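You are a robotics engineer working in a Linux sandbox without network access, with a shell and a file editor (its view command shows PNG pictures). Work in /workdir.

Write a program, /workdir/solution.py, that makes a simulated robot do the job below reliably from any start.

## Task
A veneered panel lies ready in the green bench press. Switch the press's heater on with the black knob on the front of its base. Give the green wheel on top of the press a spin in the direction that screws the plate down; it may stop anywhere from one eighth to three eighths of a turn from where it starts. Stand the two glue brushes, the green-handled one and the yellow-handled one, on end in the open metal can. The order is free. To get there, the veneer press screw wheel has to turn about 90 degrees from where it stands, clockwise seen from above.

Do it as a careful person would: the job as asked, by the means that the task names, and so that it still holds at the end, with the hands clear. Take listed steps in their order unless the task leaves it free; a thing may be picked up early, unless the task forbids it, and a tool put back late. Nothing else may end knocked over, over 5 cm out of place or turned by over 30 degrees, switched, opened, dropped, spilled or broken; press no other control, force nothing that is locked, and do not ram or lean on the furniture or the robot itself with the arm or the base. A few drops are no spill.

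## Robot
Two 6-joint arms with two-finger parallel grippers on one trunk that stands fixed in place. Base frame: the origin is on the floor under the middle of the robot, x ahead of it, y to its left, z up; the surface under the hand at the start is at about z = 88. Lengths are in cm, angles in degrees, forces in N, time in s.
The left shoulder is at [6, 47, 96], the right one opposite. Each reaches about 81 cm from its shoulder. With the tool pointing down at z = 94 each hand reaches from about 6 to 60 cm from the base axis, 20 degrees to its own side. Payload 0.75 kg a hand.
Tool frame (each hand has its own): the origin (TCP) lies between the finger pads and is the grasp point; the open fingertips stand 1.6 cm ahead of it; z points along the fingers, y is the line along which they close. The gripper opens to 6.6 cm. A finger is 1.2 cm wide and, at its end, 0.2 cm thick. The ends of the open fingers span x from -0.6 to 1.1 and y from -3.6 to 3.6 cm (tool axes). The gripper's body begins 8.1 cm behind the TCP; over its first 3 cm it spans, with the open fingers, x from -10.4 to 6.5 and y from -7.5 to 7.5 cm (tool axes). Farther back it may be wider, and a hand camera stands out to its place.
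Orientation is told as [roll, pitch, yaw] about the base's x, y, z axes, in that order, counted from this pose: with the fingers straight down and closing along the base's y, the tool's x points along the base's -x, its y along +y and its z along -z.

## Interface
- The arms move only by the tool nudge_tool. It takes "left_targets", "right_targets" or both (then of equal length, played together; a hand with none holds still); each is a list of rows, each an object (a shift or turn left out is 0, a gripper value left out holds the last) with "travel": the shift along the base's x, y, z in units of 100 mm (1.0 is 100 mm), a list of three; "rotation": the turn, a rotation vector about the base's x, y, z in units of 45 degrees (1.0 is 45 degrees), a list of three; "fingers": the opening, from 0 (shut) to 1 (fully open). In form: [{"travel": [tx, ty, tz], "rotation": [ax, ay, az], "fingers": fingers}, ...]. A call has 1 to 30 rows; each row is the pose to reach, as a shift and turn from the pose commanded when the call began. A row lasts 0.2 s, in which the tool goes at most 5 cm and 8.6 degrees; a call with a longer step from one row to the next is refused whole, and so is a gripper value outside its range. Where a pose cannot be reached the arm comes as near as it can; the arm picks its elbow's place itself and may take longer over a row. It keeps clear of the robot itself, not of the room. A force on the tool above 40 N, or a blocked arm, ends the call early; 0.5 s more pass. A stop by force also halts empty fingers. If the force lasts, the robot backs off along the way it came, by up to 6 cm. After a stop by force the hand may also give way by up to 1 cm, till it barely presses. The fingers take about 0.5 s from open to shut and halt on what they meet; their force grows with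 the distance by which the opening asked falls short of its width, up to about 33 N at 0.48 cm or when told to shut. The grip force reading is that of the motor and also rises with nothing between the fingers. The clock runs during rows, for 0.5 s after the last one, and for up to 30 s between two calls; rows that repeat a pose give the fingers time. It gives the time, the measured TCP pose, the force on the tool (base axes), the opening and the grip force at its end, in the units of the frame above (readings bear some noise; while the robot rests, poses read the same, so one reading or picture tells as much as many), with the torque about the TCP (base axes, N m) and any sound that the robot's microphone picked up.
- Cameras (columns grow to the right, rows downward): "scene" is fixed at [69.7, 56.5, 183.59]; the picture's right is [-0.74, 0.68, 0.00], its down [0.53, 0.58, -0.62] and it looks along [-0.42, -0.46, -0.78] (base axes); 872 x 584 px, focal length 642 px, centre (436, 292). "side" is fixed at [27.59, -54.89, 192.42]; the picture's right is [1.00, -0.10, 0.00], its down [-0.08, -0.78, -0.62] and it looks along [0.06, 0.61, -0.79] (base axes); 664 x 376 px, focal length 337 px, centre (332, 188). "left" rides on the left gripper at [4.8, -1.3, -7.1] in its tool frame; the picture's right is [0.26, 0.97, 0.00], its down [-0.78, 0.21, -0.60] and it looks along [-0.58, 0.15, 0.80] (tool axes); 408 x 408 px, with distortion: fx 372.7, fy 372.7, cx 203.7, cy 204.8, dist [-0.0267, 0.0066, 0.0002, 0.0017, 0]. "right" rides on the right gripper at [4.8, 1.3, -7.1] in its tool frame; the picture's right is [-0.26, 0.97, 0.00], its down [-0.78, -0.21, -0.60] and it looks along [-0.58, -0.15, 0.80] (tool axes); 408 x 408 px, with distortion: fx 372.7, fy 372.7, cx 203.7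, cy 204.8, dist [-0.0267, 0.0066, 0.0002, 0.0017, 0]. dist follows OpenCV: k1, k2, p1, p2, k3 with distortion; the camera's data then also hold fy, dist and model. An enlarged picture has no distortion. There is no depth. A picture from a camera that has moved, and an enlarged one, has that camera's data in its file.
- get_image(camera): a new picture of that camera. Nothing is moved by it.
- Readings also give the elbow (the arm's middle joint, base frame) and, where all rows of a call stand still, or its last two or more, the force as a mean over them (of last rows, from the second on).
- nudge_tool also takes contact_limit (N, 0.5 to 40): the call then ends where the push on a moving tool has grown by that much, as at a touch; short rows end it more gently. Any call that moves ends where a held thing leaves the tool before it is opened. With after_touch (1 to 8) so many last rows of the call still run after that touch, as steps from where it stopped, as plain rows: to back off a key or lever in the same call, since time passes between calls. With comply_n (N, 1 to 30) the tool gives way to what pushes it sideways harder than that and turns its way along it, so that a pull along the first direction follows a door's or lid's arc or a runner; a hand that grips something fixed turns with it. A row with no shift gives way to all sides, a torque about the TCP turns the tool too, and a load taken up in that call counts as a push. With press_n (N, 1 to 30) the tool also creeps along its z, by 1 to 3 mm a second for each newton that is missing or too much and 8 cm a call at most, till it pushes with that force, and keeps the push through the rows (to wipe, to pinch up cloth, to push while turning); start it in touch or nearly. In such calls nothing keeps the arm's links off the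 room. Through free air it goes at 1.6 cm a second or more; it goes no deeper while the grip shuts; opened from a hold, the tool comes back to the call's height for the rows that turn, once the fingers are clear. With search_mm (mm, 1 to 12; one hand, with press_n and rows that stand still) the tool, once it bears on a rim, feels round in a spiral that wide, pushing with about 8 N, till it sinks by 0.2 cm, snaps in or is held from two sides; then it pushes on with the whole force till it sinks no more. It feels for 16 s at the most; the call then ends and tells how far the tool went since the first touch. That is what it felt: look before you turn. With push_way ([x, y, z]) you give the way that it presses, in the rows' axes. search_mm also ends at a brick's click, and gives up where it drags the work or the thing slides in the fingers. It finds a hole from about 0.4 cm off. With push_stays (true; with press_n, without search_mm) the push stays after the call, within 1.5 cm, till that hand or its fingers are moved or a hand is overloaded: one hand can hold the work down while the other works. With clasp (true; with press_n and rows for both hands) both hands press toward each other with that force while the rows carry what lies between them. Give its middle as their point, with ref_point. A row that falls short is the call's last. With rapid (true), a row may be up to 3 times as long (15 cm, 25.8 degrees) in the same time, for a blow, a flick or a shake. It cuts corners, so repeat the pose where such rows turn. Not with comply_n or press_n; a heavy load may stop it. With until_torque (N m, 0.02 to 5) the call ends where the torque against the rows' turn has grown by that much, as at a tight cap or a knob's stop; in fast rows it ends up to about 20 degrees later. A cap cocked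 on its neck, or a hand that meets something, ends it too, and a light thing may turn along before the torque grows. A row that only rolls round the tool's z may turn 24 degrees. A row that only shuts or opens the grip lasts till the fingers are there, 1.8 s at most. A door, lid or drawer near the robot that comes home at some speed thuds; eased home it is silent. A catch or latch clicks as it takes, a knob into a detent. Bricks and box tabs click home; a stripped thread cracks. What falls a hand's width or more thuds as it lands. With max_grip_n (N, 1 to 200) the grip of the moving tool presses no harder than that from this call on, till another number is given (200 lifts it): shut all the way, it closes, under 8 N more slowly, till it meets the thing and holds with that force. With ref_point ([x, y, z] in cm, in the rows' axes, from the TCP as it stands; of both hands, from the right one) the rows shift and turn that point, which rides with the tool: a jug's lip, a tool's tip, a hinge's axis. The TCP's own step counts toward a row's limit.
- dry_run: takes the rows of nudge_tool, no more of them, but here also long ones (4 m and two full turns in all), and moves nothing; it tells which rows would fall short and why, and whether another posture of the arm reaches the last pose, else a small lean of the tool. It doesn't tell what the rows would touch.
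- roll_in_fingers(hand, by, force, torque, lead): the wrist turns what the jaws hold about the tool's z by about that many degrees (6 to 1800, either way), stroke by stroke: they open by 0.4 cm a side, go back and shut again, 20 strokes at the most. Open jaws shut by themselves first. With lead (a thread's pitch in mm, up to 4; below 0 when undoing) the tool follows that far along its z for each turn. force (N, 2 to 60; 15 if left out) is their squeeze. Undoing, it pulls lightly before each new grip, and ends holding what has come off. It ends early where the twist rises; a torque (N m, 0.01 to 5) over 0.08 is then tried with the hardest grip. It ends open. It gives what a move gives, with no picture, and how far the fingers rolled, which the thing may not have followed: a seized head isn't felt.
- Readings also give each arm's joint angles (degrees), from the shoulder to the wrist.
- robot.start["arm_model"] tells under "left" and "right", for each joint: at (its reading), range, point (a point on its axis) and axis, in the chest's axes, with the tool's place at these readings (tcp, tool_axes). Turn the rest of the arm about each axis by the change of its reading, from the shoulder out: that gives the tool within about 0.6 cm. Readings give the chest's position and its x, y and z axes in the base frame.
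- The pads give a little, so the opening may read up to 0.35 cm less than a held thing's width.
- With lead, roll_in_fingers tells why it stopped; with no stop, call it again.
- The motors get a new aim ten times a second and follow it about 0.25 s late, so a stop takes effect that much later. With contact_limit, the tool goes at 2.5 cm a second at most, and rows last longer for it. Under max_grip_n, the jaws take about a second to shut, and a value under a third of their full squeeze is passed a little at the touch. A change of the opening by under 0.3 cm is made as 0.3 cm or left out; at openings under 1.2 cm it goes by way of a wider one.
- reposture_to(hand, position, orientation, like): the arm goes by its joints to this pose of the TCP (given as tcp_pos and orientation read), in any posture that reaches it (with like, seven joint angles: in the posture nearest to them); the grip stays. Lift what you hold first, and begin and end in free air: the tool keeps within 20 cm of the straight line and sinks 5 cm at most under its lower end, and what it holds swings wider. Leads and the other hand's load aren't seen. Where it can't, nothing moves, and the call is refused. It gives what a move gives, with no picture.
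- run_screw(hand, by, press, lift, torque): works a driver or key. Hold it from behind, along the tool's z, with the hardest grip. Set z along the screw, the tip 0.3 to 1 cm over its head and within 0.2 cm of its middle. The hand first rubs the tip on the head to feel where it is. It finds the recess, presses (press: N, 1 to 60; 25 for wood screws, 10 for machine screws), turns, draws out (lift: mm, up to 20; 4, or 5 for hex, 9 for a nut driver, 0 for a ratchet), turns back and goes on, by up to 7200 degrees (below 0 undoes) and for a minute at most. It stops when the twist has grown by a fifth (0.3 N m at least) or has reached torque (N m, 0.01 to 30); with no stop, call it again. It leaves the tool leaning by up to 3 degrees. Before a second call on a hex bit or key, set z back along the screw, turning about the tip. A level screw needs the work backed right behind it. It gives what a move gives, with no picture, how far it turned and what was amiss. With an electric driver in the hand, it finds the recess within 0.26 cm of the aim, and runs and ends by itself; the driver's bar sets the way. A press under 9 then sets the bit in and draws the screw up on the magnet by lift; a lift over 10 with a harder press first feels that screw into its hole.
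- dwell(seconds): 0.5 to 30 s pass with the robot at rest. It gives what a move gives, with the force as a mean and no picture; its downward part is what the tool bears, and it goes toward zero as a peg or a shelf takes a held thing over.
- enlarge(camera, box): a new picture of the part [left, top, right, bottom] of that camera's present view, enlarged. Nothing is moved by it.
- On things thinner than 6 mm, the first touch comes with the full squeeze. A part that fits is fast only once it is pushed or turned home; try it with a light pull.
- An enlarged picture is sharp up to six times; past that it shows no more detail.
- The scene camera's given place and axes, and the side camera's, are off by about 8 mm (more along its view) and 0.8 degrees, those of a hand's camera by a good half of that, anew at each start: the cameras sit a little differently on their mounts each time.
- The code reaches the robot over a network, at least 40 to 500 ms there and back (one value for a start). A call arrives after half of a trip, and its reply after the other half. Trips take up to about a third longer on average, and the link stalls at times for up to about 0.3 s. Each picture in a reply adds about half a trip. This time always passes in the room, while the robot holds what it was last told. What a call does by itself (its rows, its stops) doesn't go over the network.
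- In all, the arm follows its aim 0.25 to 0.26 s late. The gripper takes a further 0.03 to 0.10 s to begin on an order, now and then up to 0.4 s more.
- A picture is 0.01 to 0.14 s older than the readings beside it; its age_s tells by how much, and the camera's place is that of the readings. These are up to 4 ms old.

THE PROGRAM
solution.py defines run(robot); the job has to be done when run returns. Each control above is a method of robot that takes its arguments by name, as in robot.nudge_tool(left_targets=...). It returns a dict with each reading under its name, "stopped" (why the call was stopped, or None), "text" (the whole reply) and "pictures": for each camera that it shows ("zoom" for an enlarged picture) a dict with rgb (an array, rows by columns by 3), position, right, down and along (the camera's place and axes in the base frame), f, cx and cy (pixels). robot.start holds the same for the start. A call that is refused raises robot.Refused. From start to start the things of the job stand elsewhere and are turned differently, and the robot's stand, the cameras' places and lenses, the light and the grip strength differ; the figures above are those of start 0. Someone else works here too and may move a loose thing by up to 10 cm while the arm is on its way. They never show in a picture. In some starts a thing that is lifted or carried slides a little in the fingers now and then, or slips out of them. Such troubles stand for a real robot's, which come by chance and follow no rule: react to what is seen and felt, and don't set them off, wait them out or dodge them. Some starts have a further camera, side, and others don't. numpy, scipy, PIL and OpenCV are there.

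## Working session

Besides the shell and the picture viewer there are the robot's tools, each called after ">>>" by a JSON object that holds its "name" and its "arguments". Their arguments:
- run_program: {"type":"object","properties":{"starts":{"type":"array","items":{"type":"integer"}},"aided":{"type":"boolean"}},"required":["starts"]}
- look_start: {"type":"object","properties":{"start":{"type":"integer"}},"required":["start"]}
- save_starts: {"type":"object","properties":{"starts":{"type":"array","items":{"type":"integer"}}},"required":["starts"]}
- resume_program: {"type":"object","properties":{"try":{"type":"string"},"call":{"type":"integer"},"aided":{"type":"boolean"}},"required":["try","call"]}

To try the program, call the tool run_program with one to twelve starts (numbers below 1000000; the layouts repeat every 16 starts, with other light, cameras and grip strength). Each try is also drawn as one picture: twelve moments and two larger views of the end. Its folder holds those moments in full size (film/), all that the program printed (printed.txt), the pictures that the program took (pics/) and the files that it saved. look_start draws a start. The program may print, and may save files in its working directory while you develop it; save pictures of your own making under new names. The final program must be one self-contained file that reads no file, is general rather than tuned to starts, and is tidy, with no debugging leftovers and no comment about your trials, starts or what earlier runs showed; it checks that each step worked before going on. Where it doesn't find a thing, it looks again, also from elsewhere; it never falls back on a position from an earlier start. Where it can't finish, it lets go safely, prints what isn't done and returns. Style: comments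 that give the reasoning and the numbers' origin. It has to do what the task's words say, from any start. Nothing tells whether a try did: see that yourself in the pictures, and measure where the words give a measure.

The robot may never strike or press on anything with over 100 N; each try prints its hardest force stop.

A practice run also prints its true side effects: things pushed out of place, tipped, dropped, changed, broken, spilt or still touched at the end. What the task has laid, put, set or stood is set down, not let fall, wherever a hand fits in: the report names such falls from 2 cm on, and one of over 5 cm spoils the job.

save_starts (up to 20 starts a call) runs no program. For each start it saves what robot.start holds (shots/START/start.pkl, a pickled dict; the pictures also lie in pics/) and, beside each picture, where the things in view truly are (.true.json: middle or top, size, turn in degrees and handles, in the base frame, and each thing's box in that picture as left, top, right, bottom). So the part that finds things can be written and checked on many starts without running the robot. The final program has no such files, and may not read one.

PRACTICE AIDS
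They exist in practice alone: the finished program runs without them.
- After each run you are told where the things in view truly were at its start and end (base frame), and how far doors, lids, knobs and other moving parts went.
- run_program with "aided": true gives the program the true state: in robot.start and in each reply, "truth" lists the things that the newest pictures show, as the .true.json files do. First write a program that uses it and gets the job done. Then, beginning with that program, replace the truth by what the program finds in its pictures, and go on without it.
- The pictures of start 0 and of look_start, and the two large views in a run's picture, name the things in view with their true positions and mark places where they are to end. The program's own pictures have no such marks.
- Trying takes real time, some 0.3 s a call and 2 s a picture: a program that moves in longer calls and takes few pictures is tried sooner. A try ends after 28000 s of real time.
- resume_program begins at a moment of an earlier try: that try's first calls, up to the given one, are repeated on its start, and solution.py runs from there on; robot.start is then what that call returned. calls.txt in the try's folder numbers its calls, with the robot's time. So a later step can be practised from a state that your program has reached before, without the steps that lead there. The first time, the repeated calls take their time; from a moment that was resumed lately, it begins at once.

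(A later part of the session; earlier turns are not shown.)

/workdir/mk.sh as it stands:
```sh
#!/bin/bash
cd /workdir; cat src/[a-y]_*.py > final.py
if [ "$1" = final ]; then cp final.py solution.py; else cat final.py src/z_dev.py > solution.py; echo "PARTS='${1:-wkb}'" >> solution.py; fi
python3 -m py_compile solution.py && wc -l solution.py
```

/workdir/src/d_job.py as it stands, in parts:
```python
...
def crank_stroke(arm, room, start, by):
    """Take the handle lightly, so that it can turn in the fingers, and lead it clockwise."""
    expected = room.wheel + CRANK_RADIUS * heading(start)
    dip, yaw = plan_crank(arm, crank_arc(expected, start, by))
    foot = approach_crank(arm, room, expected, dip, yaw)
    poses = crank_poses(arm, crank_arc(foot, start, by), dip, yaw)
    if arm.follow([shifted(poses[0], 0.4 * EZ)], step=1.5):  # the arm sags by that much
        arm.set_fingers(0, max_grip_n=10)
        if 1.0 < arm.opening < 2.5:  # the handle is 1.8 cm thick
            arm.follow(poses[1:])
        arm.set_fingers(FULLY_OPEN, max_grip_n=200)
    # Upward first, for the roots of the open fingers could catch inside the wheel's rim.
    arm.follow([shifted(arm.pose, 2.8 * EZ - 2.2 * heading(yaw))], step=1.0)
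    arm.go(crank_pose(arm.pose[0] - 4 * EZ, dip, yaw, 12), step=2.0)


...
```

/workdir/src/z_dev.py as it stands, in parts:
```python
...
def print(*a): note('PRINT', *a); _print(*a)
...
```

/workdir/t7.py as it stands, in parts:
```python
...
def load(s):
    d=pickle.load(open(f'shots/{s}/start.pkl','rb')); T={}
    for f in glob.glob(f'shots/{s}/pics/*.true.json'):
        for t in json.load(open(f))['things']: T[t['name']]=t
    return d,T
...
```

```bash
cd /workdir && cat src/b_vision.py
```

```text
# ---------------------------------------------------------------------------------- pictures

class Picture:
    """One picture with its camera. Whatever is read outside it or behind the hand is NaN."""

    def __init__(self, data, shift=0.0):
        self.data = data
        self.eye = np.asarray(data["position"], float) + shift
        self.axes = np.array([data["right"], data["down"], data["along"]], float)
        # In logarithms, exposure and colour cast only add constants, which contrasts cancel.
        rgb = np.asarray(data["rgb"], np.float32)
        red, green, blue = np.moveaxis(np.log(rgb + 15), -1, 0)
        bright = np.log(rgb.mean(2) + 20)
        self.layers = {"bright": bright, "dark": -bright,
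                       "green": green - np.maximum(red, blue),
                       "yellow": np.minimum(red, green) - blue,
                       "warm": red - blue,
                       "hollow": blue - red - 0.3 * bright,
                       "wood": rgb[..., 0] - rgb[..., 2]}

    def project(self, points):
        data = self.data
        local = (points - self.eye) @ self.axes.T
        depth = np.where(local[..., 2] > 0.5, local[..., 2], np.nan)
        x, y = local[..., 0] / depth, local[..., 1] / depth
        if data.get("dist") is not None:
            k1, k2, p1, p2, k3 = data["dist"]
            r = np.minimum(x * x + y * y, 1.0)  # the polynomial folds back far outside the view
            radial = 1 + r * (k1 + r * (k2 + r * k3))
            x, y = (x * radial + 2 * p1 * x * y + p2 * (r + 2 * x * x),
                    y * radial + p1 * (r + 2 * y * y) + 2 * p2 * x * y)
        focal_y = data.get("fy") or data["f"]
        return np.stack([data["cx"] + data["f"] * x, data["cy"] + focal_y * y], -1) - 0.5

    def hide(self, points):
        """Blank what lies behind the convex hull of some points."""
        pixels = self.project(points)
        pixels = pixels[~np.isnan(pixels[:, 0])].round().astype(np.int32)
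        if not len(pixels):
            return
        mask = np.zeros(self.layers["bright"].shape, np.uint8)
        cv2.fillConvexPoly(mask, cv2.convexHull(pixels), 1)
        mask = cv2.dilate(mask, np.ones((9, 9), np.uint8)) > 0
        for layer in self.layers.values():
            layer[mask] = np.nan

    def read_pixels(self, layer, pixels):
        rows = np.nan_to_num(pixels, nan=-9.0).astype(np.float32).reshape(-1, pixels.shape[-2], 2)
        values = cv2.remap(self.layers[layer], rows, None, cv2.INTER_LINEAR,
                           borderMode=cv2.BORDER_CONSTANT, borderValue=float("nan"))
        return values.reshape(pixels.shape[:-1])

    def read(self, layer, points):
        return self.read_pixels(layer, self.project(points))


def seen_mean(values, least=0.3):
    """Mean over the last axis of what is in view, made small where little of it is."""
    return np.nansum(values, -1) / np.maximum((~np.isnan(values)).sum(-1),
                                              least * values.shape[-1])


def camera_shift(views):
    """How far a hand camera sits from its given place, in the tool frame.

    Pictures of the open, dark fingers tell it: their edges, moved by the right amount, have
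    the brighter side outward all along. Three ever finer rasters are searched.
    """
    tip = np.array([[0.85, 3.45, 1.6], [0.85, 3.3, 1.6], [-0.17, 3.3, 1.6]])
    edges = ((tip[0] + [0.45, 0.78, -2.0], tip[0]), (tip[1], tip[2]),
             (tip[2], tip[2] + [-0.81, 0.23, -2.5]))
    points = np.concatenate([np.linspace(a, b, 14)[1:-1] for a, b in edges])
    ways = np.repeat([unit(b - a) for a, b in edges], 12, 0)
    points, ways = np.r_[points, points * [1, -1, 1]], np.r_[ways, -ways * [1, -1, 1]]
    shift = np.zeros(3)
    for reach, count, gap in ((1.0, 21, 4.0), (0.12, 13, 1.5), (0.02, 7, 1.5)):
        ticks = np.linspace(-reach, reach, count)
        score = 0.0
        for picture, pose in views:
            tried = shift + lattice(ticks, ticks, 2 * ticks) @ views[0][0].axes @ views[0][1][1]
            along = (picture.project(carried(pose, points + 0.05 * ways))
                     - picture.project(carried(pose, points)))
            inward = unit(along[:, ::-1] * [1, -1]) * gap
            pixels = picture.project(carried(pose, points - tried[:, None]))
            contrast = (picture.read_pixels("bright", pixels - inward)
                        - picture.read_pixels("bright", pixels + inward))
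            score = score + np.tanh(np.nan_to_num(contrast)).mean(1)
        shift = tried[score.argmax()]
    return shift


def fit_outline(picture, layer, model, spread, reaches, least_step):
    """Move a model until its outline lies on the edges where a layer falls off outward.

    model(x) gives points on the middle line of the thing's edge, their tangents (anticlockwise
    as seen) and the edge's radius. x starts at zero and is drawn back to it by `spread`, its
    standard deviations. Each round looks `reach` cm to both sides of the outline.
    Returns x and, for each point, 1 if it lies on an edge, 0 if not, NaN if it is out of view.
    """
    def outline(x):
        points, tangents, radius = model(x)
        outward = unit(np.cross(points - picture.eye, tangents))
        return points + np.reshape(radius, (-1, 1)) * outward, outward

    spread = np.asarray(spread, float)
    x = np.zeros(len(spread))
    ticks = np.linspace(-1, 1, 41)
    for reach in reaches:
        points, outward = outline(x)
        pixels = picture.project(points)
        normal = picture.project(points + np.reshape(reach, (-1, 1)) * outward) - pixels
        span = np.maximum(np.linalg.norm(normal, axis=1), 5.0)
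        normal = np.nan_to_num(unit(normal))
        profile = picture.read_pixels(
            layer, pixels[:, None] + ticks[:, None] * (normal * span[:, None])[:, None])
        steps = np.nan_to_num(profile[:, :-8] - profile[:, 8:])
        peak = steps.max(1, keepdims=True)
        near_peak = abs(np.arange(33) - steps.argmax(1)[:, None]) < 8
        weights = np.clip(steps - 0.6 * peak, 0, None) * near_peak + 1e-9
        edges = pixels + normal * (span * (weights @ ticks[4:-4]) / weights.sum(1))[:, None]
        in_view = ~np.isnan(profile[:, 16:25]).any(1)
        used = in_view & (peak[:, 0] > least_step)

        def misses(trial):
            return np.nan_to_num(((picture.project(outline(trial)[0]) - edges) * normal).sum(1))

        for _ in range(5):  # Gauss-Newton; far-off edges belong to other things and count less
            miss = misses(x)
            slopes = np.stack([misses(x + d) - miss for d in np.diag(spread) * 1e-3]) * 1e3
            trust = used / (1 + (miss / np.nan_to_num(0.2 * span, nan=1.0)) ** 2)
            x = x - spread * np.linalg.solve((slopes * trust) @ slopes.T + np.eye(len(x)),
                                             (slopes * trust) @ miss + x / spread)
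    return x, np.where(in_view, used & (abs(misses(x)) < 2.0), np.nan)


def best_shift(picture, layer, inside, outside, shifts):
    """The shift of a pattern at which a layer is higher inside than outside at most points."""
    contrast = (picture.read(layer, inside + shifts[:, None])
                - picture.read(layer, outside + shifts[:, None]))
    score = seen_mean(np.tanh(4 * contrast), 0.5)
    return shifts[score.argmax()], score.max()


def find_circle(picture, layer, guess, reach, inner, outer):
    """Middle and score of the best level circle at the guess's height."""
    ring = heading(np.arange(0, 360, 7.5))
    for step in (0.45, 0.1):
        centres = raster(guess, EX, EY, reach, step).reshape(-1, 3)
        guess, score = best_shift(picture, layer, inner * ring, outer * ring, centres)
        reach = 1.5 * step
    return guess, score


def fit_ring(picture, layer, guess, radius, tube, error):
    """Middle of a ring that looks level but for the camera's error, and what shows of it."""
    angles = np.arange(0, 360, 5.0)

    def model(x):
        tilt = turn([x[3], x[4], 0]).T
        return guess + x[:3] + radius * heading(angles) @ tilt, heading(angles + 90) @ tilt, tube

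    x, found = fit_outline(picture, layer, model, (3, 3, error / 2, error, error),
                           (1.2, 0.7, 0.4, 0.3), 0.15)
    return guess + x[:3], found


# --------------------------------------------------------------------- the things in pictures

def find_can(picture, guess, reach):
    """Middle of the can's mouth in a hand's picture, or None.

    Its inside is greyer and darker than what lies around it. It may seem 3 cm too high or low.
    """
    best = (0.65, None)
    for rise in (0.0, -2.0, 2.0):
        centre, _ = find_circle(picture, "hollow", guess + rise * EZ, reach,
                                CAN_MOUTH - 0.5, CAN_MOUTH + 0.7)
        centre, found = fit_ring(picture, "dark", centre, CAN_MOUTH, 0.0, 3.0)
        if np.nansum(found) >= 12 and abs(centre[2] - guess[2]) < 4.5:
            score = seen_mean(found, 0.22) + np.nansum(found) / 500
            best = max(best, (score, centre), key=RATING)
    return best[1]


def spot_wheel(picture):
    """Middle and score of the best green disc of the wheel's size, anywhere within reach."""
    return find_circle(picture, "green", np.array([55.0, 5.0, WHEEL_Z]), 38,
                       RIM_RADIUS + 0.2, RIM_RADIUS + 1.7)


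def crank_azimuth(picture):
    """Azimuth of the wheel's handle about its hub in a picture from above, or None."""
    centre, score = spot_wheel(picture)
    if score < 0.3:
        return None
    centre, _ = fit_ring(picture, "green", centre, RIM_RADIUS, RIM_TUBE, 1.0)
    # The handle is a dark post with brighter flanks.
    angles = np.arange(0.0, 360.0)
    posts = (centre + CRANK_RADIUS * heading(angles)[:, None]
             + np.linspace(0.6, CRANK_HEIGHT - 0.3, 10)[:, None] * EZ)
    across = unit(np.cross(posts - picture.eye, EZ))
    left, inner_left, inner_right, right = (picture.read("bright", posts + out * across)
                                            for out in (-1.4, -0.35, 0.35, 1.4))
    score = seen_mean(np.tanh(2 * np.minimum(left - inner_left, right - inner_right)), 0.8)
    if score.max() < 0.3:
        return None
    apart = wrap(angles - angles[score.argmax()])
    weights = np.clip(score - 0.7 * score.max(), 0, None) * (abs(apart) < 25)
    return angles[score.argmax()] + weights @ apart / weights.sum()


def find_crank(picture, guess, reach):
    """Foot of the wheel's handle as the hand sees it from the side, or None."""
    heights = np.linspace(0.7, CRANK_HEIGHT - 0.6, 12)
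    radii = np.interp(heights, (0, 3.2), (0.6, 0.9))  # it is slimmer at the foot
    left = unit(np.cross(EZ, guess - picture.eye))
    ends = np.array([-0.3, 0.0, 0.3])[:, None] * left
    post = np.concatenate([heights[:, None] * EZ, heights[:, None] * EZ,
                           CRANK_HEIGHT * EZ + ends, ends])
    counts = (12, 12, 3, 3)
    outward = np.repeat([left, -left, EZ, -EZ], counts, 0)
    radius = np.r_[radii, radii, np.full(6, 0.1)]
    edge = post + radius[:, None] * outward
    ticks = np.arange(-reach, reach + 0.1, 0.3)
    shifts = lattice(ticks[::4], ticks, ticks) @ np.array([np.cross(left, EZ), left, EZ])
    foot, _ = best_shift(picture, "dark", edge - 0.35 * outward, edge + 0.35 * outward,
                         guess + shifts)
    tangents = np.repeat([-EZ, EZ, left, -left], counts, 0)

    def model(x):
        lean = turn(x[3] * np.cross(left, EZ)).T
        return foot + x[:3] + post @ lean, tangents @ lean, radius

    x, found = fit_outline(picture, "dark", model, (2, 2, 2, 4), (0.6, 0.4, 0.25), 0.2)
    return foot + x[:3] if seen_mean(found, 0.5) > 0.7 else None


def find_plate(picture, guess, axes):
    """Middle and axes (x into the press) of the white square behind the knob, or None."""
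    plane = raster(guess, axes[:, 1], axes[:, 2], 9.0, 0.1)
    view = picture.read("bright", plane)
    if np.isnan(view).mean() > 0.95:
        return None
    view = np.where(np.isnan(view), np.nanmedian(view), view).astype(np.float32)
    matches = []
    for scale in np.arange(0.75, 1.35, 0.05):  # the plate may be nearer or farther than thought
        half = int(32 * scale)
        v, u = np.mgrid[-half:half + 1, -half:half + 1] * 0.1 / scale
        pattern = (np.maximum(abs(u), abs(v)) < PLATE_HALF) & (np.hypot(u, v) > 1.5)
        _, match, _, (column, row) = cv2.minMaxLoc(
            cv2.matchTemplate(view, pattern.astype(np.float32), cv2.TM_CCOEFF_NORMED))
        sight = plane[row + half, column + half] - picture.eye
        matches.append((match, picture.eye + sight / scale))
    centre = max(matches, key=RATING)[1]
    outward = np.repeat([EY, -EY, EZ, -EZ], 24, 0)
    tangents = np.cross(outward, EX)
    square = PLATE_HALF * (outward + np.tile(np.linspace(-0.92, 0.92, 24), 4)[:, None] * tangents)

    def model(x):
        tried = turn(x[3:]) @ axes
        return centre + x[:3] + square @ tried.T, tangents @ tried.T, 0.0

    x, found = fit_outline(picture, "bright", model, (2, 2, 2, 4, 4, 4), (0.5, 0.25, 0.15), 0.2)
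    return (centre + x[:3], turn(x[3:]) @ axes) if np.nansum(found) >= 45 else None


def pointer_angle(picture, plate, axes):
    """Angle of the white line on the knob's bar, clockwise from straight up, or None."""
    angles = np.arange(-70.0, 71.0)
    way = np.array([turn(axes[:, 0] * angle) @ axes[:, 2] for angle in angles])[:, None]
    line = plate - KNOB_FRONT * axes[:, 0] + np.linspace(0.35, 0.85, 6)[:, None] * way
    aside = 0.27 * np.cross(way, axes[:, 0])
    flanks = (picture.read("bright", line + aside) + picture.read("bright", line - aside)) / 2
    score = seen_mean(picture.read("bright", line) - flanks, 1.0)
    weights = np.clip(score - 0.7 * score.max(), 0, None)
    return weights @ angles / weights.sum() if score.max() > 0.5 else None


Brush = namedtuple("Brush", "centre way")  # way: unit vector from the handle toward the bristles


def brush_points(brush):
    return brush.centre + np.linspace(-0.5, 0.5, 14)[:, None] * BRUSH_LENGTH * brush.way


def reversed_brush(brush):
    """The same handle with the bristles at its other end."""
    return Brush(brush.centre - (BRUSH_LENGTH - HANDLE_LENGTH) * brush.way, -brush.way)


def pointed_brush(picture, brush):
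    """The brush with its bristles at the ferrule's end, and how sure that is, from 0 to 2.

    The grey ferrule is some 0.45 less warm than the wood beside it; past the butt there is only
    wood. Either end tells the direction, and an end that is hidden has no vote.
    """
    along = HANDLE_LENGTH - BRUSH_LENGTH / 2 + np.linspace(0.5, 2.5, 9)[:, None]
    aside = 2.0 * np.cross(EZ, brush.way)
    votes = []
    for centre, way in (brush, reversed_brush(brush)):
        ferrule = centre + 0.4 * EZ + along * way
        wood = np.fmax(picture.read("warm", ferrule + aside), picture.read("warm", ferrule - aside))
        votes.append(seen_mean(np.sign(wood - picture.read("warm", ferrule) - 0.2), 1.0))
    return (brush if votes[0] >= votes[1] else reversed_brush(brush)), abs(votes[0] - votes[1])


def spot_brush(picture, colour, guess, reach):
    """The best strip of a handle's size and colour on the bench, as a rough Brush and a score."""
    step = 0.3
    plane = raster(guess, EX, EY, reach + HANDLE_LENGTH / 2, step)
    view = picture.read(colour, plane)
    in_view = (~np.isnan(view)).astype(np.float32)
    view = np.nan_to_num(view)
    v, u = np.mgrid[-25:26, -25:26] * step
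    best = (-np.inf, guess, EX)
    for way in heading(np.arange(0, 180, 4.0)):
        along, across = u * way[0] + v * way[1], v * way[0] - u * way[1]
        means = []
        for offset in (-1.8, 1.8, 0.0):
            strip = (np.clip((HANDLE_LENGTH / 2 - abs(along)) / step + 0.5, 0, 1)
                     * np.clip((0.45 - abs(across - offset)) / step + 0.5, 0, 1))
            strip = (strip / strip.sum()).astype(np.float32)
            total, share = (cv2.filter2D(image, -1, strip, borderType=cv2.BORDER_CONSTANT)
                            for image in (view, in_view))
            means.append(np.where(share > 0.4, total / np.maximum(share, 0.4), np.nan))
        # Weighted by the share in view, the strip does not slip under a finger or off the picture.
        score = np.nan_to_num(means[2] - np.maximum(means[0], means[1])) * (0.7 + 0.3 * share)
        if score.max() > best[0]:
            best = (score.max(), plane.reshape(-1, 3)[score.argmax()], way)
    score, middle, way = best
    brush = Brush(middle + (BRUSH_LENGTH - HANDLE_LENGTH) / 2 * way, way)
    return pointed_brush(picture, brush)[0], score


def fit_brush(picture, colour, rough):
    """The Brush that fits the handle's outline, or None unless both sides and an end show.

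    The handle is a box with rounded edges: an inner box, grown by the rounding's radius.
    """
    stations = np.linspace(1.2, HANDLE_LENGTH - 0.8, 16)[:, None] - BRUSH_LENGTH / 2
    offsets = np.linspace(-0.25, 0.25, 6)[:, None]
    counts = (16, 16, 6, 6)

    def placed(x):
        rise = rough.way[2] + np.radians(x[4])
        return Brush(start + x[:3], unit(heading(azimuth_of(rough.way) + x[3]) + rise * EZ))

    def model(x):
        centre, way = placed(x)
        left = unit(np.cross(EZ, way))
        half = HANDLE_HALF[colour] + x[5] - HANDLE_ROUND
        up = (HANDLE_HEIGHT / 2 - HANDLE_ROUND) * EZ

        def edge(middle, outward, depth):
            """The inner box's upper or lower edge, whichever stands out as seen."""
            middle = middle + depth * outward
            return middle - up * np.tanh(((picture.eye - middle) @ outward))[:, None]

        sides = [edge(centre + stations * way, side * left, half) for side in (-1, 1)]
        butt = edge(centre + offsets * left, -way, BRUSH_LENGTH / 2 - HANDLE_ROUND)
        neck = centre + (HANDLE_LENGTH - BRUSH_LENGTH / 2) * way + 0.5 * EZ + offsets * left
        return (np.concatenate(sides + [butt, neck]),
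                np.repeat([way, -way, -left, left], counts, 0),
                np.repeat([HANDLE_ROUND] * 3 + [0.0], counts))

    reaches = [np.repeat(sides_and_ends, (32, 12))
               for sides_and_ends in ((1.2, 2.5), (0.7, 1.5), (0.5, 0.8), (0.4, 0.4))]
    # A shaded flank is richer in colour than the top, and can lure the outline to one side.
    for aside in (0.0, 0.45, -0.45):
        start = rough.centre + aside * np.cross(EZ, rough.way)
        x, found = fit_outline(picture, colour, model, (3, 3, 1.5, 10, 3, 0.03), reaches, 0.12)
        end_shows = max(seen_mean(found[32:38], 1.0), seen_mean(found[38:], 1.0)) > 0.6
        if end_shows and seen_mean(found[:32], 0.3) > 0.75:
            return placed(x)
    return None


def find_standing(picture, colour, can):
    """The brush of that colour that stands on the can's floor and leans on its rim, or None.

    All places of the foot and of the touch on the rim are tried, with either end down. The
    handle's colour has to show inside the can, which a brush that lies near it cannot do.
    """
    floor = raster(np.zeros(3), EX, EY, 5.0, 0.5).reshape(-1, 3)
    feet = at_height(can, can[2] + CAN_FLOOR - CAN_TOP) + floor[np.linalg.norm(floor, axis=1) < 5.1]
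    along = np.linspace(0.6, HANDLE_LENGTH - 0.6, 14)[:, None]
    best = (0.0, None)
    for rest in can + (CAN_MOUTH - 0.7) * heading(np.arange(0, 360, 4.0)):
        up = unit(rest - feet)
        for sign, handle in ((-1, along), (1, BRUSH_LENGTH - along)):
            points = feet[:, None] + handle * up[:, None]
            sight = points - picture.eye
            aside = 1.4 * unit(np.cross(sight, up[:, None]))
            flanks = np.fmax(picture.read(colour, points + aside),
                             picture.read(colour, points - aside))
            excess = picture.read(colour, points) - np.fmax(flanks + 0.12, HANDLE_LEVEL[colour])
            # What lies under the rim shows only through the mouth.
            crossing = picture.eye + sight * (can[2] - picture.eye[2]) / sight[..., 2:]
            under = points[..., 2] < can[2]
            hidden = under & (np.linalg.norm(crossing - can, axis=-1) > CAN_MOUTH)
            matches = np.where(hidden, np.nan, np.tanh(8 * excess))
            score = np.nansum(matches, 1) * (np.nansum(matches * under, 1) > 1.5)
            if score.max() > best[0]:
                k = score.argmax()
                best = score.max(), Brush(feet[k] + BRUSH_LENGTH / 2 * up[k], -sign * up[k])
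    return best[1] if best[0] > 4.5 else None
```

```bash
cd /workdir && python3 - <<'E'
import json,glob
for s in range(16):
    f=sorted(glob.glob(f'shots/{s}/pics/*scene.true.json'))
    if not f: f=sorted(glob.glob(f'shots/{s}/**/*scene*.true.json',recursive=True))
    d=json.load(open(f[0]))
    things=d if isinstance(d,list) else d.get('things',d)
    out=[]
    for t in things:
        n=t.get('name')
        if 'wheel' in n or 'can' in n or 'brush' in n:
            p=t.get('middle') or t.get('top')
            out.append(f"{n[:12]}:{[round(x) for x in p[:2]]}")
    print(s,len(glob.glob(f'shots/{s}/pics/*side.png')),' '.join(out))
E
```

```text
Traceback (most recent call last):
  File "<stdin>", line 12, in <module>
TypeError: 'NoneType' object is not subscriptable
```

```bash
cd /workdir && f=$(ls shots/7/pics/*scene*.true.json | head -1); python3 -c "
import json;d=json.load(open('$f'));print(json.dumps(d)[:1500])"
```

```text
{"time_s": 0.0, "things": [{"name": "veneer press heater switch", "centre": [56.8, 36.0, 91.6], "handles": [[56.0, 36.0, 91.6]], "moves": "turns", "axis": [1.0, 0.0, 0.0], "pivot": [58.0, 36.0, 91.6], "now": -0.0, "shut_open": [0.0, 90.0], "box": [519, 269, 531, 282]}, {"name": "veneer press screw wheel", "centre": [72.7, 23.0, 122.3], "handles": [[65.8, 23.0, 126.1]], "moves": "turns", "axis": [0.0, 0.0, -1.0], "pivot": [73.0, 23.0, 121.5], "now": 0.0, "shut_open": [0.0, 1800.0], "box": [563, 175, 676, 240]}, {"name": "glue brush", "centre": [55.3, -19.0, 88.6], "size": [19.5, 1.6, 1.2], "yaw": 0.0, "tilt": 0, "foot_top_z": [88.0, 89.2], "box": [418, 450, 522, 485]}, {"name": "boiler can", "centre": [42.8, -1.7, 93.5], "size": [12.0, 11.4, 11.0], "yaw": 55.0, "tilt": 0, "foot_top_z": [88.0, 99.0], "box": [401, 327, 461, 403]}, {"name":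 "hide glue brush", "centre": [58.7, -28.1, 88.6], "size": [19.5, 1.8, 1.2], "yaw": -169.0, "tilt": 0, "foot_top_z": [88.0, 89.2], "box": [419, 508, 534, 530]}, {"name": "glue rag", "centre": [45.3, -44.7, 88.3], "corners": [[37.7, -36.8, 88.4], [36.9, -52.5, 88.4], [52.6, -53.0, 88.3], [53.4, -37.3, 88.3]], "top_z": 88.5, "own_corners": [[36.9, -52.5, 88.4], [52.6, -53.0, 88.3], [53.4, -37.3, 88.3], [37.7, -36.8, 88.4]], "lies_open": 1.0, "box": [316, 533, 431, 584]}]}
```

```bash
cd /workdir && python3 - <<'E'
import json,glob
for s in range(16):
    f=sorted(glob.glob(f'shots/{s}/pics/*scene*.true.json'))
    d=json.load(open(f[0]))
    out=[]
    for t in d['things']:
        n=t.get('name')
        if 'wheel' in n or 'can' in n or 'brush' in n:
            p=t.get('pivot') or t.get('centre')
            out.append(f"{n[-8:]}:{[round(x) for x in p[:2]]}")
    print(s,len(glob.glob(f'shots/{s}/pics/*side.png')),' '.join(out))
E
sed -i 's/2.8 \* EZ - 2.2 \* heading(yaw))\], step=1.0)/3.5 * EZ - 3.0 * heading(yaw))], step=1.0)/' src/d_job.py; grep -n "3.5 \* EZ - 3.0" -A2 src/d_job.py; cat src/z_dev.py | tail -35
```

```text
0 1 ew wheel:[63, 23] ue brush:[34, -12] iler can:[45, -8] ue brush:[36, -27]
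1 1 ew wheel:[73, 23] ue brush:[47, -19] iler can:[48, 0] ue brush:[53, -30]
2 1 ew wheel:[73, 23] ue brush:[50, -16] iler can:[47, -1] ue brush:[53, -27]
3 1 ew wheel:[63, 23] ue brush:[36, -23] iler can:[34, -4] ue brush:[46, -28]
4 1 ew wheel:[63, 23] ue brush:[45, -19] iler can:[36, -8] ue brush:[39, -24]
5 1 ew wheel:[68, 28] ue brush:[45, -15] iler can:[43, 2] ue brush:[52, -32]
6 1 ew wheel:[68, 18] ue brush:[50, -24] iler can:[48, -13] ue brush:[42, -33]
7 1 ew wheel:[73, 23] ue brush:[55, -19] iler can:[43, -2] ue brush:[59, -28]
8 1 ew wheel:[73, 23] ue brush:[48, -25] iler can:[44, -15] ue brush:[58, -37]
9 1 ew wheel:[73, 23] ue brush:[56, -14] iler can:[41, -9] ue brush:[45, -33]
10 1 ew wheel:[73, 23] ue brush:[44, -17] iler can:[54, -11] ue brush:[45, -30]
11 1 ew wheel:[68, 28] ue brush:[34, -14] iler can:[44, 5] ue brush:[58, -20]
12 1 ew wheel:[68, 23] ue brush:[55, -31] iler can:[40, -10] ue brush:[42, -25]
13 1 ew wheel:[73, 23] ue brush:[44, -19] iler can:[43, -4] ue brush:[60, -38]
14 1 ew wheel:[63, 23] ue brush:[33, -20] iler can:[38, 4] ue brush:[47, -26]
15 1 ew wheel:[63, 18] ue brush:[32, -23] iler can:[34, -10] ue brush:[37, -34]
132:    arm.follow([shifted(arm.pose, 3.5 * EZ - 3.0 * heading(yaw))], step=1.0)
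133-    arm.go(crank_pose(arm.pose[0] - 4 * EZ, dip, yaw, 12), step=2.0)
134-
    x, found = _fit(picture, layer, model, spread, reaches, least)
    P, T, r = model(x); P = P + np.reshape(r, (-1, 1)) * unit(np.cross(P - picture.eye, T))
    im = picture.__dict__.setdefault('im', np.array(picture.data['rgb'])[:, :, ::-1].copy())
    for u, f in zip(picture.project(P), found):
        if not np.isnan(u[0]) and abs(u).max() < 2000: cv2.circle(im, tuple((u * 16).astype(int).tolist()), 20, (255, 255, 0) if np.isnan(f) else (255, 0, 255) if f else (0, 0, 255), -1, cv2.LINE_AA, 4)
    cv2.imwrite('fit%03d.jpg' % DEV['n'], im); DEV['fit'] = '| x %s on %d/%d' % (x[3:], np.nansum(found), (~np.isnan(found)).sum()); return x, found
_look = Arm.snap
def look(s):
    p = _look(s); DEV['log'].append(dict(n=DEV['n'], data=p.data, side=s.side, pose=s.pose, w=s.opening, shift=s.camera_shift, load=s.load, truth=dict(DEV['truth']), q=s.joints,
                                         by=[f.name for f in traceback.extract_stack()[:-1] if f.name != 'look'][-1])); return p
Arm.snap = look
wf = lambda a, r: str(r) + DEV.get('fit', '')
wrap_log('camera_shift'); wrap_log('find_can', wf); wrap_log('fit_brush', wf); wrap_log('spot_brush', lambda a, r: (r[0].centre, round(azimuth_of(r[0].way)), round(float(r[1]), 2)))
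wrap_log('find_crank', wf); wrap_log('plan_crank'); wrap_log('find_plate', lambda a, r: wf(a, r and (r[0], turn_between(np.eye(3), r[1]))))
wrap_log('crank_azimuth'); wrap_log('approach_crank'); wrap_log('pointer_angle'); wrap_log('plan_grip'); wrap_log('spot_things', lambda a, r: (a[1].wheel, a[1].can)); wrap_log('spot_can', lambda a, r: a[1].can); wrap_log('wheel_state'); wrap_log('pointed_brush', lambda a, r: r[1])
wrap_log('look_past_brush', lambda a, r: (a[2].tilt, r[1].tilt))
for _n in ('find_standing', 'grey_around', 'lower_into_can'):
    if _n in globals(): wrap_log(_n)
_print = print
def print(*a): note('PRINT', *a); _print(*a)
_achieved = achieved
def achieved(name, *a):
    if ('wheel' in name and 'w' not in PARTS) or ('heater' in name and 'k' not in PARTS) or ('brush' in name and 'b' not in PARTS): return True
    return _achieved(name, *a)
_let_go = let_go
def let_go(arm, up):
    arm.look(); _let_go(arm, up)
_lower = lower_into_can
def lower_into_can(arm, room, colour, grip, p, sure):
    note('    aim ->', 'az %.0f cost %.1f centre-can %s sure %s' % (p.azimuth, p.cost, (p.brush.centre - room.can)[:2], sure)); return _lower(arm, room, colour, grip, p, sure)
_run = run
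def run(robot):
    try: _run(Proxy(robot))
    except Exception: note(traceback.format_exc()); print(traceback.format_exc().splitlines()[-1])
    finally: pickle.dump(DEV['log'], open('log.pkl', 'wb'))
```

```bash
cd /workdir && ./mk.sh final && awk 'length>100' solution.py; grep -n -i -E "truth|pickle|open\(|imwrite|start [0-9]|trial" solution.py | head
```

```text
1524 solution.py
257:        def misses(trial):
258:            return np.nan_to_num(((picture.project(outline(trial)[0]) - edges) * normal).sum(1))
```

>>> {"name": "run_program", "arguments": {"starts": [128,129,130,131,132,133,134,135]}}

```text
start 128: the program ran to its end; ended at 215 s after 131 calls; force stops 0; side effects: none; picture: runs/024_start128/film.png
truly, at the start (base frame, cm): veneer press heater switch middle [46.8, 36.0, 91.6], turned to -0.0 degrees (shut 0.0, open 90.0); veneer press screw wheel middle [62.7, 23.0, 122.3], turned to 0.0 degrees (shut 0.0, open 1800.0); glue brush middle [33.9, -11.6, 88.6], turned 105.0 degrees; boiler can middle [45.0, -8.0, 93.5], turned 0.0 degrees; hide glue brush middle [35.7, -27.2, 88.6], turned 7.0 degrees; glue rag middle [35.3, -44.7, 88.3], its own corners [[26.9, -52.5, 88.4], [42.6, -53.0, 88.3], [43.4, -37.3, 88.3], [27.7, -36.8, 88.4]], 100% lying open; brad tacker trigger middle [60.8, -67.0, 104.3], slid to -0.0 (shut 0.0, open 0.4); veneer press platen middle [63.0, 23.0, 103.2], slid to 0.0 (shut 0.0, open 4.0); brad tacker safety nose middle [57.6, -67.0, 89.1], slid to -0.0 (shut 0.0, open 0.4); tack cloth middle [36.2, 73.3, 80.3], its own corners [[28.6, 63.9, 80.4], [45.2, 65.7, 80.4], [43.6, 82.3, 80.3], [27.0, 80.5, 80.4]], 100% lying open; laid-up veneer panel middle [63.0, 23.0, 97.4], turned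 0.0 degrees
truly, at the end (base frame, cm): veneer press heater switch middle [46.8, 36.0, 91.6], turned to 90.0 degrees (shut 0.0, open 90.0); veneer press screw wheel middle [63.0, 23.3, 122.3], turned to 84.0 degrees (shut 0.0, open 1800.0); glue brush middle [40.8, -9.7, 98.1], turned 15.0 degrees; boiler can middle [44.9, -8.2, 93.5], turned -2.0 degrees; hide glue brush middle [47.6, -7.7, 96.5], turned 160.0 degrees; glue rag middle [35.3, -44.7, 88.3], its own corners [[26.9, -52.5, 88.4], [42.6, -53.0, 88.3], [43.4, -37.3, 88.3], [27.7, -36.8, 88.4]], 100% lying open; brad tacker trigger middle [60.8, -67.0, 104.3], slid to -0.0 (shut 0.0, open 0.4); veneer press platen middle [63.0, 23.0, 103.0], slid to 0.19 (shut 0.0, open 4.0); brad tacker safety nose middle [57.6, -67.0, 89.1], slid to -0.0 (shut 0.0, open 0.4)
truly, parts that move: veneer press heater switch turns from 0 (shut) to 90 (open) degrees: -0 at the start, -0 to 90 on the way, 90 at the end; veneer press screw wheel turns from 0 (shut) to 1800 (open) degrees: 0 at the start, 0 to 84 on the way, 84 at the end; brad tacker trigger slides from 0 (shut) to 4 (open) mm: -0 at the start, -0 to -0 on the way, -0 at the end; veneer press platen slides from 0 (shut) to 40 (open) mm: 0 at the start, 0 to 1.9 on the way, 1.9 at the end; brad tacker safety nose slides from 0 (shut) to 4 (open) mm: -0 at the start, -0 to -0 on the way, -0 at the end; knob drawer slides from 0 (shut) to 306 (open) mm: 0 at the start, 0 to 0 on the way, 0 at the end; glide drawer slides from 0 (shut) to 306 (open) mm: 0 at the start, 0 to 0 on the way, 0 at the end; clamp cupboard door turns from 0 (shut) to 100 (open) degrees: 0 at the start, 0 to 0 on the way, 0 at the end
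The whole job is done.

start 129: the program ran to its end; ended at 228 s after 132 calls; force stops 0; side effects: none; picture: runs/024_start129/film.png
truly, at the start (base frame, cm): veneer press heater switch middle [56.8, 36.0, 91.6], turned to -0.0 degrees (shut 0.0, open 90.0); veneer press screw wheel middle [72.7, 23.0, 122.3], turned to 0.0 degrees (shut 0.0, open 1800.0); glue brush middle [46.8, -18.6, 88.6], turned 13.0 degrees; boiler can middle [48.0, 0.4, 93.5], turned -1.0 degrees; hide glue brush middle [52.8, -30.4, 88.6], turned 178.0 degrees; glue rag middle [45.3, -44.7, 88.3], its own corners [[36.9, -52.5, 88.4], [52.6, -53.0, 88.3], [53.4, -37.3, 88.3], [37.7, -36.8, 88.4]], 100% lying open
truly, at the end (base frame, cm): veneer press heater switch middle [56.8, 36.0, 91.6], turned to 90.0 degrees (shut 0.0, open 90.0); veneer press screw wheel middle [73.0, 23.3, 122.3], turned to 87.7 degrees (shut 0.0, open 1800.0); glue brush middle [47.2, -1.9, 96.2], turned 57.0 degrees; boiler can middle [47.9, 0.2, 93.5], turned 0.0 degrees; hide glue brush middle [47.6, 4.5, 98.2], turned 117.0 degrees; glue rag middle [45.3, -44.7, 88.3], its own corners [[36.9, -52.5, 88.4], [52.6, -53.0, 88.3], [53.4, -37.3, 88.3], [37.7, -36.8, 88.4]], 100% lying open
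truly, parts that move: veneer press heater switch turns from 0 (shut) to 90 (open) degrees: -0 at the start, -0 to 90 on the way, 90 at the end; veneer press screw wheel turns from 0 (shut) to 1800 (open) degrees: 0 at the start, 0 to 87.7 on the way, 87.7 at the end; veneer press platen slides from 0 (shut) to 40 (open) mm: 0 at the start, 0 to 1.9 on the way, 1.9 at the end; brad tacker safety nose slides from 0 (shut) to 4 (open) mm: -0 at the start, -0 to -0 on the way, -0 at the end; brad tacker trigger slides from 0 (shut) to 4 (open) mm: -0 at the start, -0 to -0 on the way, -0 at the end
The whole job is done.

start 130: the program ran to its end; ended at 221 s after 132 calls; force stops 0; side effects: none; picture: runs/024_start130/film.png
truly, at the start (base frame, cm): veneer press heater switch middle [56.8, 36.0, 91.6], turned to -0.0 degrees (shut 0.0, open 90.0); veneer press screw wheel middle [72.7, 23.0, 122.3], turned to 0.0 degrees (shut 0.0, open 1800.0); glue brush middle [49.5, -16.2, 88.6], turned 153.0 degrees; boiler can middle [47.4, -0.9, 93.5], turned -84.0 degrees; hide glue brush middle [53.1, -27.0, 88.6], turned 178.0 degrees; glue rag middle [45.3, -44.7, 88.3], its own corners [[36.9, -52.5, 88.4], [52.6, -53.0, 88.3], [53.4, -37.3, 88.3], [37.7, -36.8, 88.4]], 100% lying open
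truly, at the end (base frame, cm): veneer press heater switch middle [56.8, 36.0, 91.6], turned to 90.0 degrees (shut 0.0, open 90.0); veneer press screw wheel middle [73.0, 23.3, 122.3], turned to 84.1 degrees (shut 0.0, open 1800.0); glue brush middle [45.1, -2.2, 96.4], turned -123.0 degrees; boiler can middle [47.4, -0.9, 93.5], turned -84.0 degrees; hide glue brush middle [51.8, -1.7, 98.2], turned -20.0 degrees; glue rag middle [45.3, -44.7, 88.3], its own corners [[36.9, -52.5, 88.4], [52.6, -53.0, 88.3], [53.4, -37.3, 88.3], [37.7, -36.8, 88.4]], 100% lying open
truly, parts that move: veneer press heater switch turns from 0 (shut) to 90 (open) degrees: -0 at the start, -0 to 90 on the way, 90 at the end; veneer press screw wheel turns from 0 (shut) to 1800 (open) degrees: 0 at the start, 0 to 84.1 on the way, 84.1 at the end; veneer press platen slides from 0 (shut) to 40 (open) mm: 0 at the start, 0 to 1.9 on the way, 1.9 at the end
The whole job is done.

start 131: the program ran to its end; ended at 211 s after 131 calls; force stops 0; side effects: none; picture: runs/024_start131/film.png
truly, at the start (base frame, cm): veneer press heater switch middle [46.8, 36.0, 91.6], turned to -0.0 degrees (shut 0.0, open 90.0); veneer press screw wheel middle [62.7, 23.0, 122.3], turned to 0.0 degrees (shut 0.0, open 1800.0); glue brush middle [36.0, -22.6, 88.6], turned 10.0 degrees; boiler can middle [33.8, -4.3, 93.5], turned 84.0 degrees; hide glue brush middle [45.5, -28.5, 88.6], turned 3.0 degrees; glue rag middle [35.3, -44.7, 88.3], its own corners [[26.9, -52.5, 88.4], [42.6, -53.0, 88.3], [43.4, -37.3, 88.3], [27.7, -36.8, 88.4]], 100% lying open; brad tacker trigger middle [60.8, -67.0, 104.3], slid to -0.0 (shut 0.0, open 0.4); veneer press platen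 middle [63.0, 23.0, 103.2], slid to 0.0 (shut 0.0, open 4.0); brad tacker safety nose middle [57.6, -67.0, 89.1], slid to -0.0 (shut 0.0, open 0.4); tack cloth middle [36.2, 73.3, 80.3], its own corners [[28.6, 63.9, 80.4], [45.2, 65.7, 80.4], [43.6, 82.3, 80.3], [27.0, 80.5, 80.4]], 100% lying open; laid-up veneer panel middle [63.0, 23.0, 97.4], turned 0.0 degrees
truly, at the end (base frame, cm): veneer press heater switch middle [46.8, 36.0, 91.6], turned to 90.0 degrees (shut 0.0, open 90.0); veneer press screw wheel middle [63.0, 23.3, 122.3], turned to 87.3 degrees (shut 0.0, open 1800.0); glue brush middle [29.2, -7.6, 98.1], turned 28.0 degrees; boiler can middle [33.1, -5.4, 93.5], turned 75.0 degrees; hide glue brush middle [37.3, -4.3, 98.1], turned -154.0 degrees; glue rag middle [35.3, -44.7, 88.3], its own corners [[26.9, -52.5, 88.4], [42.6, -53.0, 88.3], [43.4, -37.3, 88.3], [27.7, -36.8, 88.4]], 100% lying open; brad tacker trigger middle [60.8, -67.0, 104.3], slid to -0.0 (shut 0.0, open 0.4); veneer press platen middle [63.0, 23.0, 103.0], slid to 0.19 (shut 0.0, open 4.0); brad tacker safety nose middle [57.6, -67.0, 89.1], slid to -0.0 (shut 0.0, open 0.4)
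truly, parts that move: veneer press heater switch turns from 0 (shut) to 90 (open) degrees: -0 at the start, -0 to 90 on the way, 90 at the end; veneer press screw wheel turns from 0 (shut) to 1800 (open) degrees: 0 at the start, 0 to 87.3 on the way, 87.3 at the end; brad tacker trigger slides from 0 (shut) to 4 (open) mm: -0 at the start, -0 to -0 on the way, -0 at the end; veneer press platen slides from 0 (shut) to 40 (open) mm: 0 at the start, 0 to 1.9 on the way, 1.9 at the end; brad tacker safety nose slides from 0 (shut) to 4 (open) mm: -0 at the start, -0 to -0 on the way, -0 at the end; knob drawer slides from 0 (shut) to 306 (open) mm: 0 at the start, 0 to 0 on the way, 0 at the end; glide drawer slides from 0 (shut) to 306 (open) mm: 0 at the start, 0 to 0 on the way, 0 at the end; clamp cupboard door turns from 0 (shut) to 100 (open) degrees: 0 at the start, 0 to 0 on the way, 0 at the end
The whole job is done.

start 132: the program ran to its end; ended at 247 s after 139 calls; force stops 0; side effects: none; picture: runs/024_start132/film.png
truly, at the start (base frame, cm): veneer press heater switch middle [46.8, 36.0, 91.6], turned to -0.0 degrees (shut 0.0, open 90.0); veneer press screw wheel middle [62.7, 23.0, 122.3], turned to 0.0 degrees (shut 0.0, open 1800.0); glue brush middle [45.3, -19.0, 88.6], turned 0.0 degrees; boiler can middle [35.7, -8.0, 93.5], turned 169.0 degrees; hide glue brush middle [38.7, -24.4, 88.6], turned 171.0 degrees; glue rag middle [35.3, -44.7, 88.3], its own corners [[26.9, -52.5, 88.4], [42.6, -53.0, 88.3], [43.4, -37.3, 88.3], [27.7, -36.8, 88.4]], 100% lying open; brad tacker trigger middle [60.8, -67.0, 104.3], slid to -0.0 (shut 0.0, open 0.4); veneer press platen middle [63.0, 23.0, 103.2], slid to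 0.0 (shut 0.0, open 4.0); brad tacker safety nose middle [57.6, -67.0, 89.1], slid to -0.0 (shut 0.0, open 0.4); tack cloth middle [36.2, 73.3, 80.3], its own corners [[28.6, 63.9, 80.4], [45.2, 65.7, 80.4], [43.6, 82.3, 80.3], [27.0, 80.5, 80.4]], 100% lying open; sander battery middle [41.0, -88.0, 101.0], turned -90.0 degrees
truly, at the end (base frame, cm): veneer press heater switch middle [46.8, 36.0, 91.6], turned to 89.3 degrees (shut 0.0, open 90.0); veneer press screw wheel middle [63.0, 23.3, 122.3], turned to 89.8 degrees (shut 0.0, open 1800.0); glue brush middle [30.1, -3.9, 96.8], turned 166.0 degrees; boiler can middle [33.2, -5.3, 93.5], turned -176.0 degrees; hide glue brush middle [33.0, -2.7, 96.3], turned 124.0 degrees; glue rag middle [35.3, -44.7, 88.3], its own corners [[26.9, -52.5, 88.4], [42.6, -53.0, 88.3], [43.4, -37.3, 88.3], [27.7, -36.8, 88.4]], 100% lying open; brad tacker trigger middle [60.8, -67.0, 104.3], slid to -0.0 (shut 0.0, open 0.4); veneer press platen middle [63.0, 23.0, 103.0], slid to 0.2 (shut 0.0, open 4.0); brad tacker safety nose middle [57.6, -67.0, 89.1], slid to -0.0 (shut 0.0, open 0.4)
truly, parts that move: veneer press heater switch turns from 0 (shut) to 90 (open) degrees: -0 at the start, -0 to 89.5 on the way, 89.3 at the end; veneer press screw wheel turns from 0 (shut) to 1800 (open) degrees: 0 at the start, 0 to 89.8 on the way, 89.8 at the end; brad tacker trigger slides from 0 (shut) to 4 (open) mm: -0 at the start, -0 to -0 on the way, -0 at the end; veneer press platen slides from 0 (shut) to 40 (open) mm: 0 at the start, 0 to 2 on the way, 2 at the end; brad tacker safety nose slides from 0 (shut) to 4 (open) mm: -0 at the start, -0 to -0 on the way, -0 at the end
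Trouble in standing the green brush in the can: it does not lie where it was seen
The whole job is done.

start 133: the program ran to its end; ended at 245 s after 140 calls; force stops 0; side effects: none; picture: runs/024_start133/film.png
truly, at the start (base frame, cm): veneer press heater switch middle [51.8, 41.0, 91.6], turned to -0.0 degrees (shut 0.0, open 90.0); veneer press screw wheel middle [67.7, 28.0, 122.3], turned to 0.0 degrees (shut 0.0, open 1800.0); glue brush middle [45.0, -15.2, 88.6], turned -28.0 degrees; boiler can middle [43.2, 2.0, 93.5], turned -173.0 degrees; hide glue brush middle [52.2, -32.2, 88.6], turned -93.0 degrees; glue rag middle [40.3, -39.7, 88.3], its own corners [[31.9, -47.5, 88.4], [47.6, -48.0, 88.3], [48.4, -32.3, 88.3], [32.7, -31.8, 88.4]], 100% lying open; brad tacker trigger middle [65.8, -62.0, 104.3], slid to -0.0 (shut 0.0, open 0.4); sander battery middle [46.0, -83.0, 101.0], turned -90.0 degrees; veneer press platen middle [68.0, 28.0, 103.2], slid to 0.0 (shut 0.0, open 4.0); brad tacker safety nose middle [62.6, -62.0, 89.1], slid to -0.0 (shut 0.0, open 0.4)
truly, at the end (base frame, cm): veneer press heater switch middle [51.8, 41.0, 91.6], turned to 88.7 degrees (shut 0.0, open 90.0); veneer press screw wheel middle [68.0, 28.3, 122.3], turned to 87.9 degrees (shut 0.0, open 1800.0); glue brush middle [38.6, 1.3, 98.1], turned 18.0 degrees; boiler can middle [43.0, 1.4, 93.5], turned -167.0 degrees; hide glue brush middle [44.3, -0.4, 96.1], turned -70.0 degrees; glue rag middle [40.3, -39.7, 88.3], its own corners [[31.9, -47.5, 88.4], [47.6, -48.0, 88.3], [48.4, -32.3, 88.3], [32.7, -31.8, 88.4]], 100% lying open; brad tacker trigger middle [65.8, -62.0, 104.3], slid to -0.0 (shut 0.0, open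 0.4); sander battery middle [46.0, -83.0, 101.0], turned -90.0 degrees; veneer press platen middle [68.0, 28.0, 103.0], slid to 0.2 (shut 0.0, open 4.0)
truly, parts that move: veneer press heater switch turns from 0 (shut) to 90 (open) degrees: -0 at the start, -0 to 88.7 on the way, 88.7 at the end; veneer press screw wheel turns from 0 (shut) to 1800 (open) degrees: 0 at the start, 0 to 87.9 on the way, 87.9 at the end; brad tacker trigger slides from 0 (shut) to 4 (open) mm: -0 at the start, -0 to -0 on the way, -0 at the end; veneer press platen slides from 0 (shut) to 40 (open) mm: 0 at the start, 0 to 2 on the way, 2 at the end; brad tacker safety nose slides from 0 (shut) to 4 (open) mm: -0 at the start, -0 to -0 on the way, -0 at the end; palm sander pad turns from 0 (shut) to 360 (open) degrees: -0 at the start, -0 to -0 on the way, -0 at the end
Trouble in standing the green brush in the can: it does not lie where it was seen
The whole job is done.

start 134: the program ran to its end; ended at 210 s after 128 calls; force stops 0; side effects: none; picture: runs/024_start134/film.png
truly, at the start (base frame, cm): veneer press heater switch middle [51.8, 31.0, 91.6], turned to -0.0 degrees (shut 0.0, open 90.0); veneer press screw wheel middle [67.7, 18.0, 122.3], turned to 0.0 degrees (shut 0.0, open 1800.0); glue brush middle [50.3, -24.0, 88.6], turned 0.0 degrees; boiler can middle [47.8, -13.3, 93.5], turned 0.0 degrees; hide glue brush middle [41.7, -32.8, 88.6], turned 160.0 degrees; glue rag middle [40.3, -49.7, 88.3], its own corners [[31.9, -57.5, 88.4], [47.6, -58.0, 88.3], [48.4, -42.3, 88.3], [32.7, -41.8, 88.4]], 100% lying open; tack cloth middle [41.2, 68.3, 80.3], its own corners [[33.6, 58.9, 80.4], [50.2, 60.7, 80.4], [48.6, 77.3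, 80.3], [32.0, 75.5, 80.4]], 100% lying open
truly, at the end (base frame, cm): veneer press heater switch middle [51.8, 31.0, 91.6], turned to 90.0 degrees (shut 0.0, open 90.0); veneer press screw wheel middle [68.0, 18.3, 122.3], turned to 90.0 degrees (shut 0.0, open 1800.0); glue brush middle [44.1, -10.5, 98.1], turned -33.0 degrees; boiler can middle [47.7, -13.2, 93.5], turned 1.0 degrees; hide glue brush middle [52.2, -13.1, 98.2], turned -7.0 degrees; glue rag middle [40.3, -49.7, 88.3], its own corners [[31.9, -57.5, 88.4], [47.6, -58.0, 88.3], [48.4, -42.3, 88.3], [32.7, -41.8, 88.4]], 100% lying open; tack cloth middle [41.2, 68.3, 80.3], its own corners [[33.6, 58.9, 80.4], [50.2, 60.7, 80.4], [48.6, 77.3, 80.3], [32.0, 75.5, 80.4]], 100% lying open
truly, parts that move: veneer press heater switch turns from 0 (shut) to 90 (open) degrees: -0 at the start, -0 to 90 on the way, 90 at the end; veneer press screw wheel turns from 0 (shut) to 1800 (open) degrees: 0 at the start, 0 to 90 on the way, 90 at the end; veneer press platen slides from 0 (shut) to 40 (open) mm: 0 at the start, 0 to 2 on the way, 2 at the end
The whole job is done.

start 135: the program ran to its end; ended at 210 s after 137 calls; force stops 0; side effects: none; picture: runs/024_start135/film.png
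truly, at the start (base frame, cm): veneer press heater switch middle [56.8, 36.0, 91.6], turned to -0.0 degrees (shut 0.0, open 90.0); veneer press screw wheel middle [72.7, 23.0, 122.3], turned to 0.0 degrees (shut 0.0, open 1800.0); glue brush middle [55.3, -19.0, 88.6], turned 0.0 degrees; boiler can middle [42.8, -1.7, 93.5], turned 55.0 degrees; hide glue brush middle [58.7, -28.1, 88.6], turned -169.0 degrees; glue rag middle [45.3, -44.7, 88.3], its own corners [[36.9, -52.5, 88.4], [52.6, -53.0, 88.3], [53.4, -37.3, 88.3], [37.7, -36.8, 88.4]], 100% lying open
truly, at the end (base frame, cm): veneer press heater switch middle [56.8, 36.0, 91.6], turned to 88.2 degrees (shut 0.0, open 90.0); veneer press screw wheel middle [73.0, 23.3, 122.3], turned to 83.0 degrees (shut 0.0, open 1800.0); glue brush middle [39.7, -5.5, 98.1], turned 35.0 degrees; boiler can middle [43.1, -2.8, 93.5], turned 67.0 degrees; hide glue brush middle [44.6, -4.4, 96.1], turned -47.0 degrees; glue rag middle [45.3, -44.7, 88.3], its own corners [[36.9, -52.5, 88.4], [52.6, -53.0, 88.3], [53.4, -37.3, 88.3], [37.7, -36.8, 88.4]], 100% lying open
truly, parts that move: veneer press heater switch turns from 0 (shut) to 90 (open) degrees: -0 at the start, -0 to 88.2 on the way, 88.2 at the end; veneer press screw wheel turns from 0 (shut) to 1800 (open) degrees: 0 at the start, 0 to 83 on the way, 83 at the end; veneer press platen slides from 0 (shut) to 40 (open) mm: 0 at the start, 0 to 1.8 on the way, 1.8 at the end; knob drawer slides from 0 (shut) to 306 (open) mm: 0 at the start, 0 to 0 on the way, 0 at the end; glide drawer slides from 0 (shut) to 306 (open) mm: 0 at the start, 0 to 0 on the way, 0 at the end; brad tacker trigger slides from 0 (shut) to 4 (open) mm: -0 at the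 start, -0 to -0 on the way, -0 at the end; brad tacker safety nose slides from 0 (shut) to 4 (open) mm: -0 at the start, -0 to -0 on the way, -0 at the end
The whole job is done.
```

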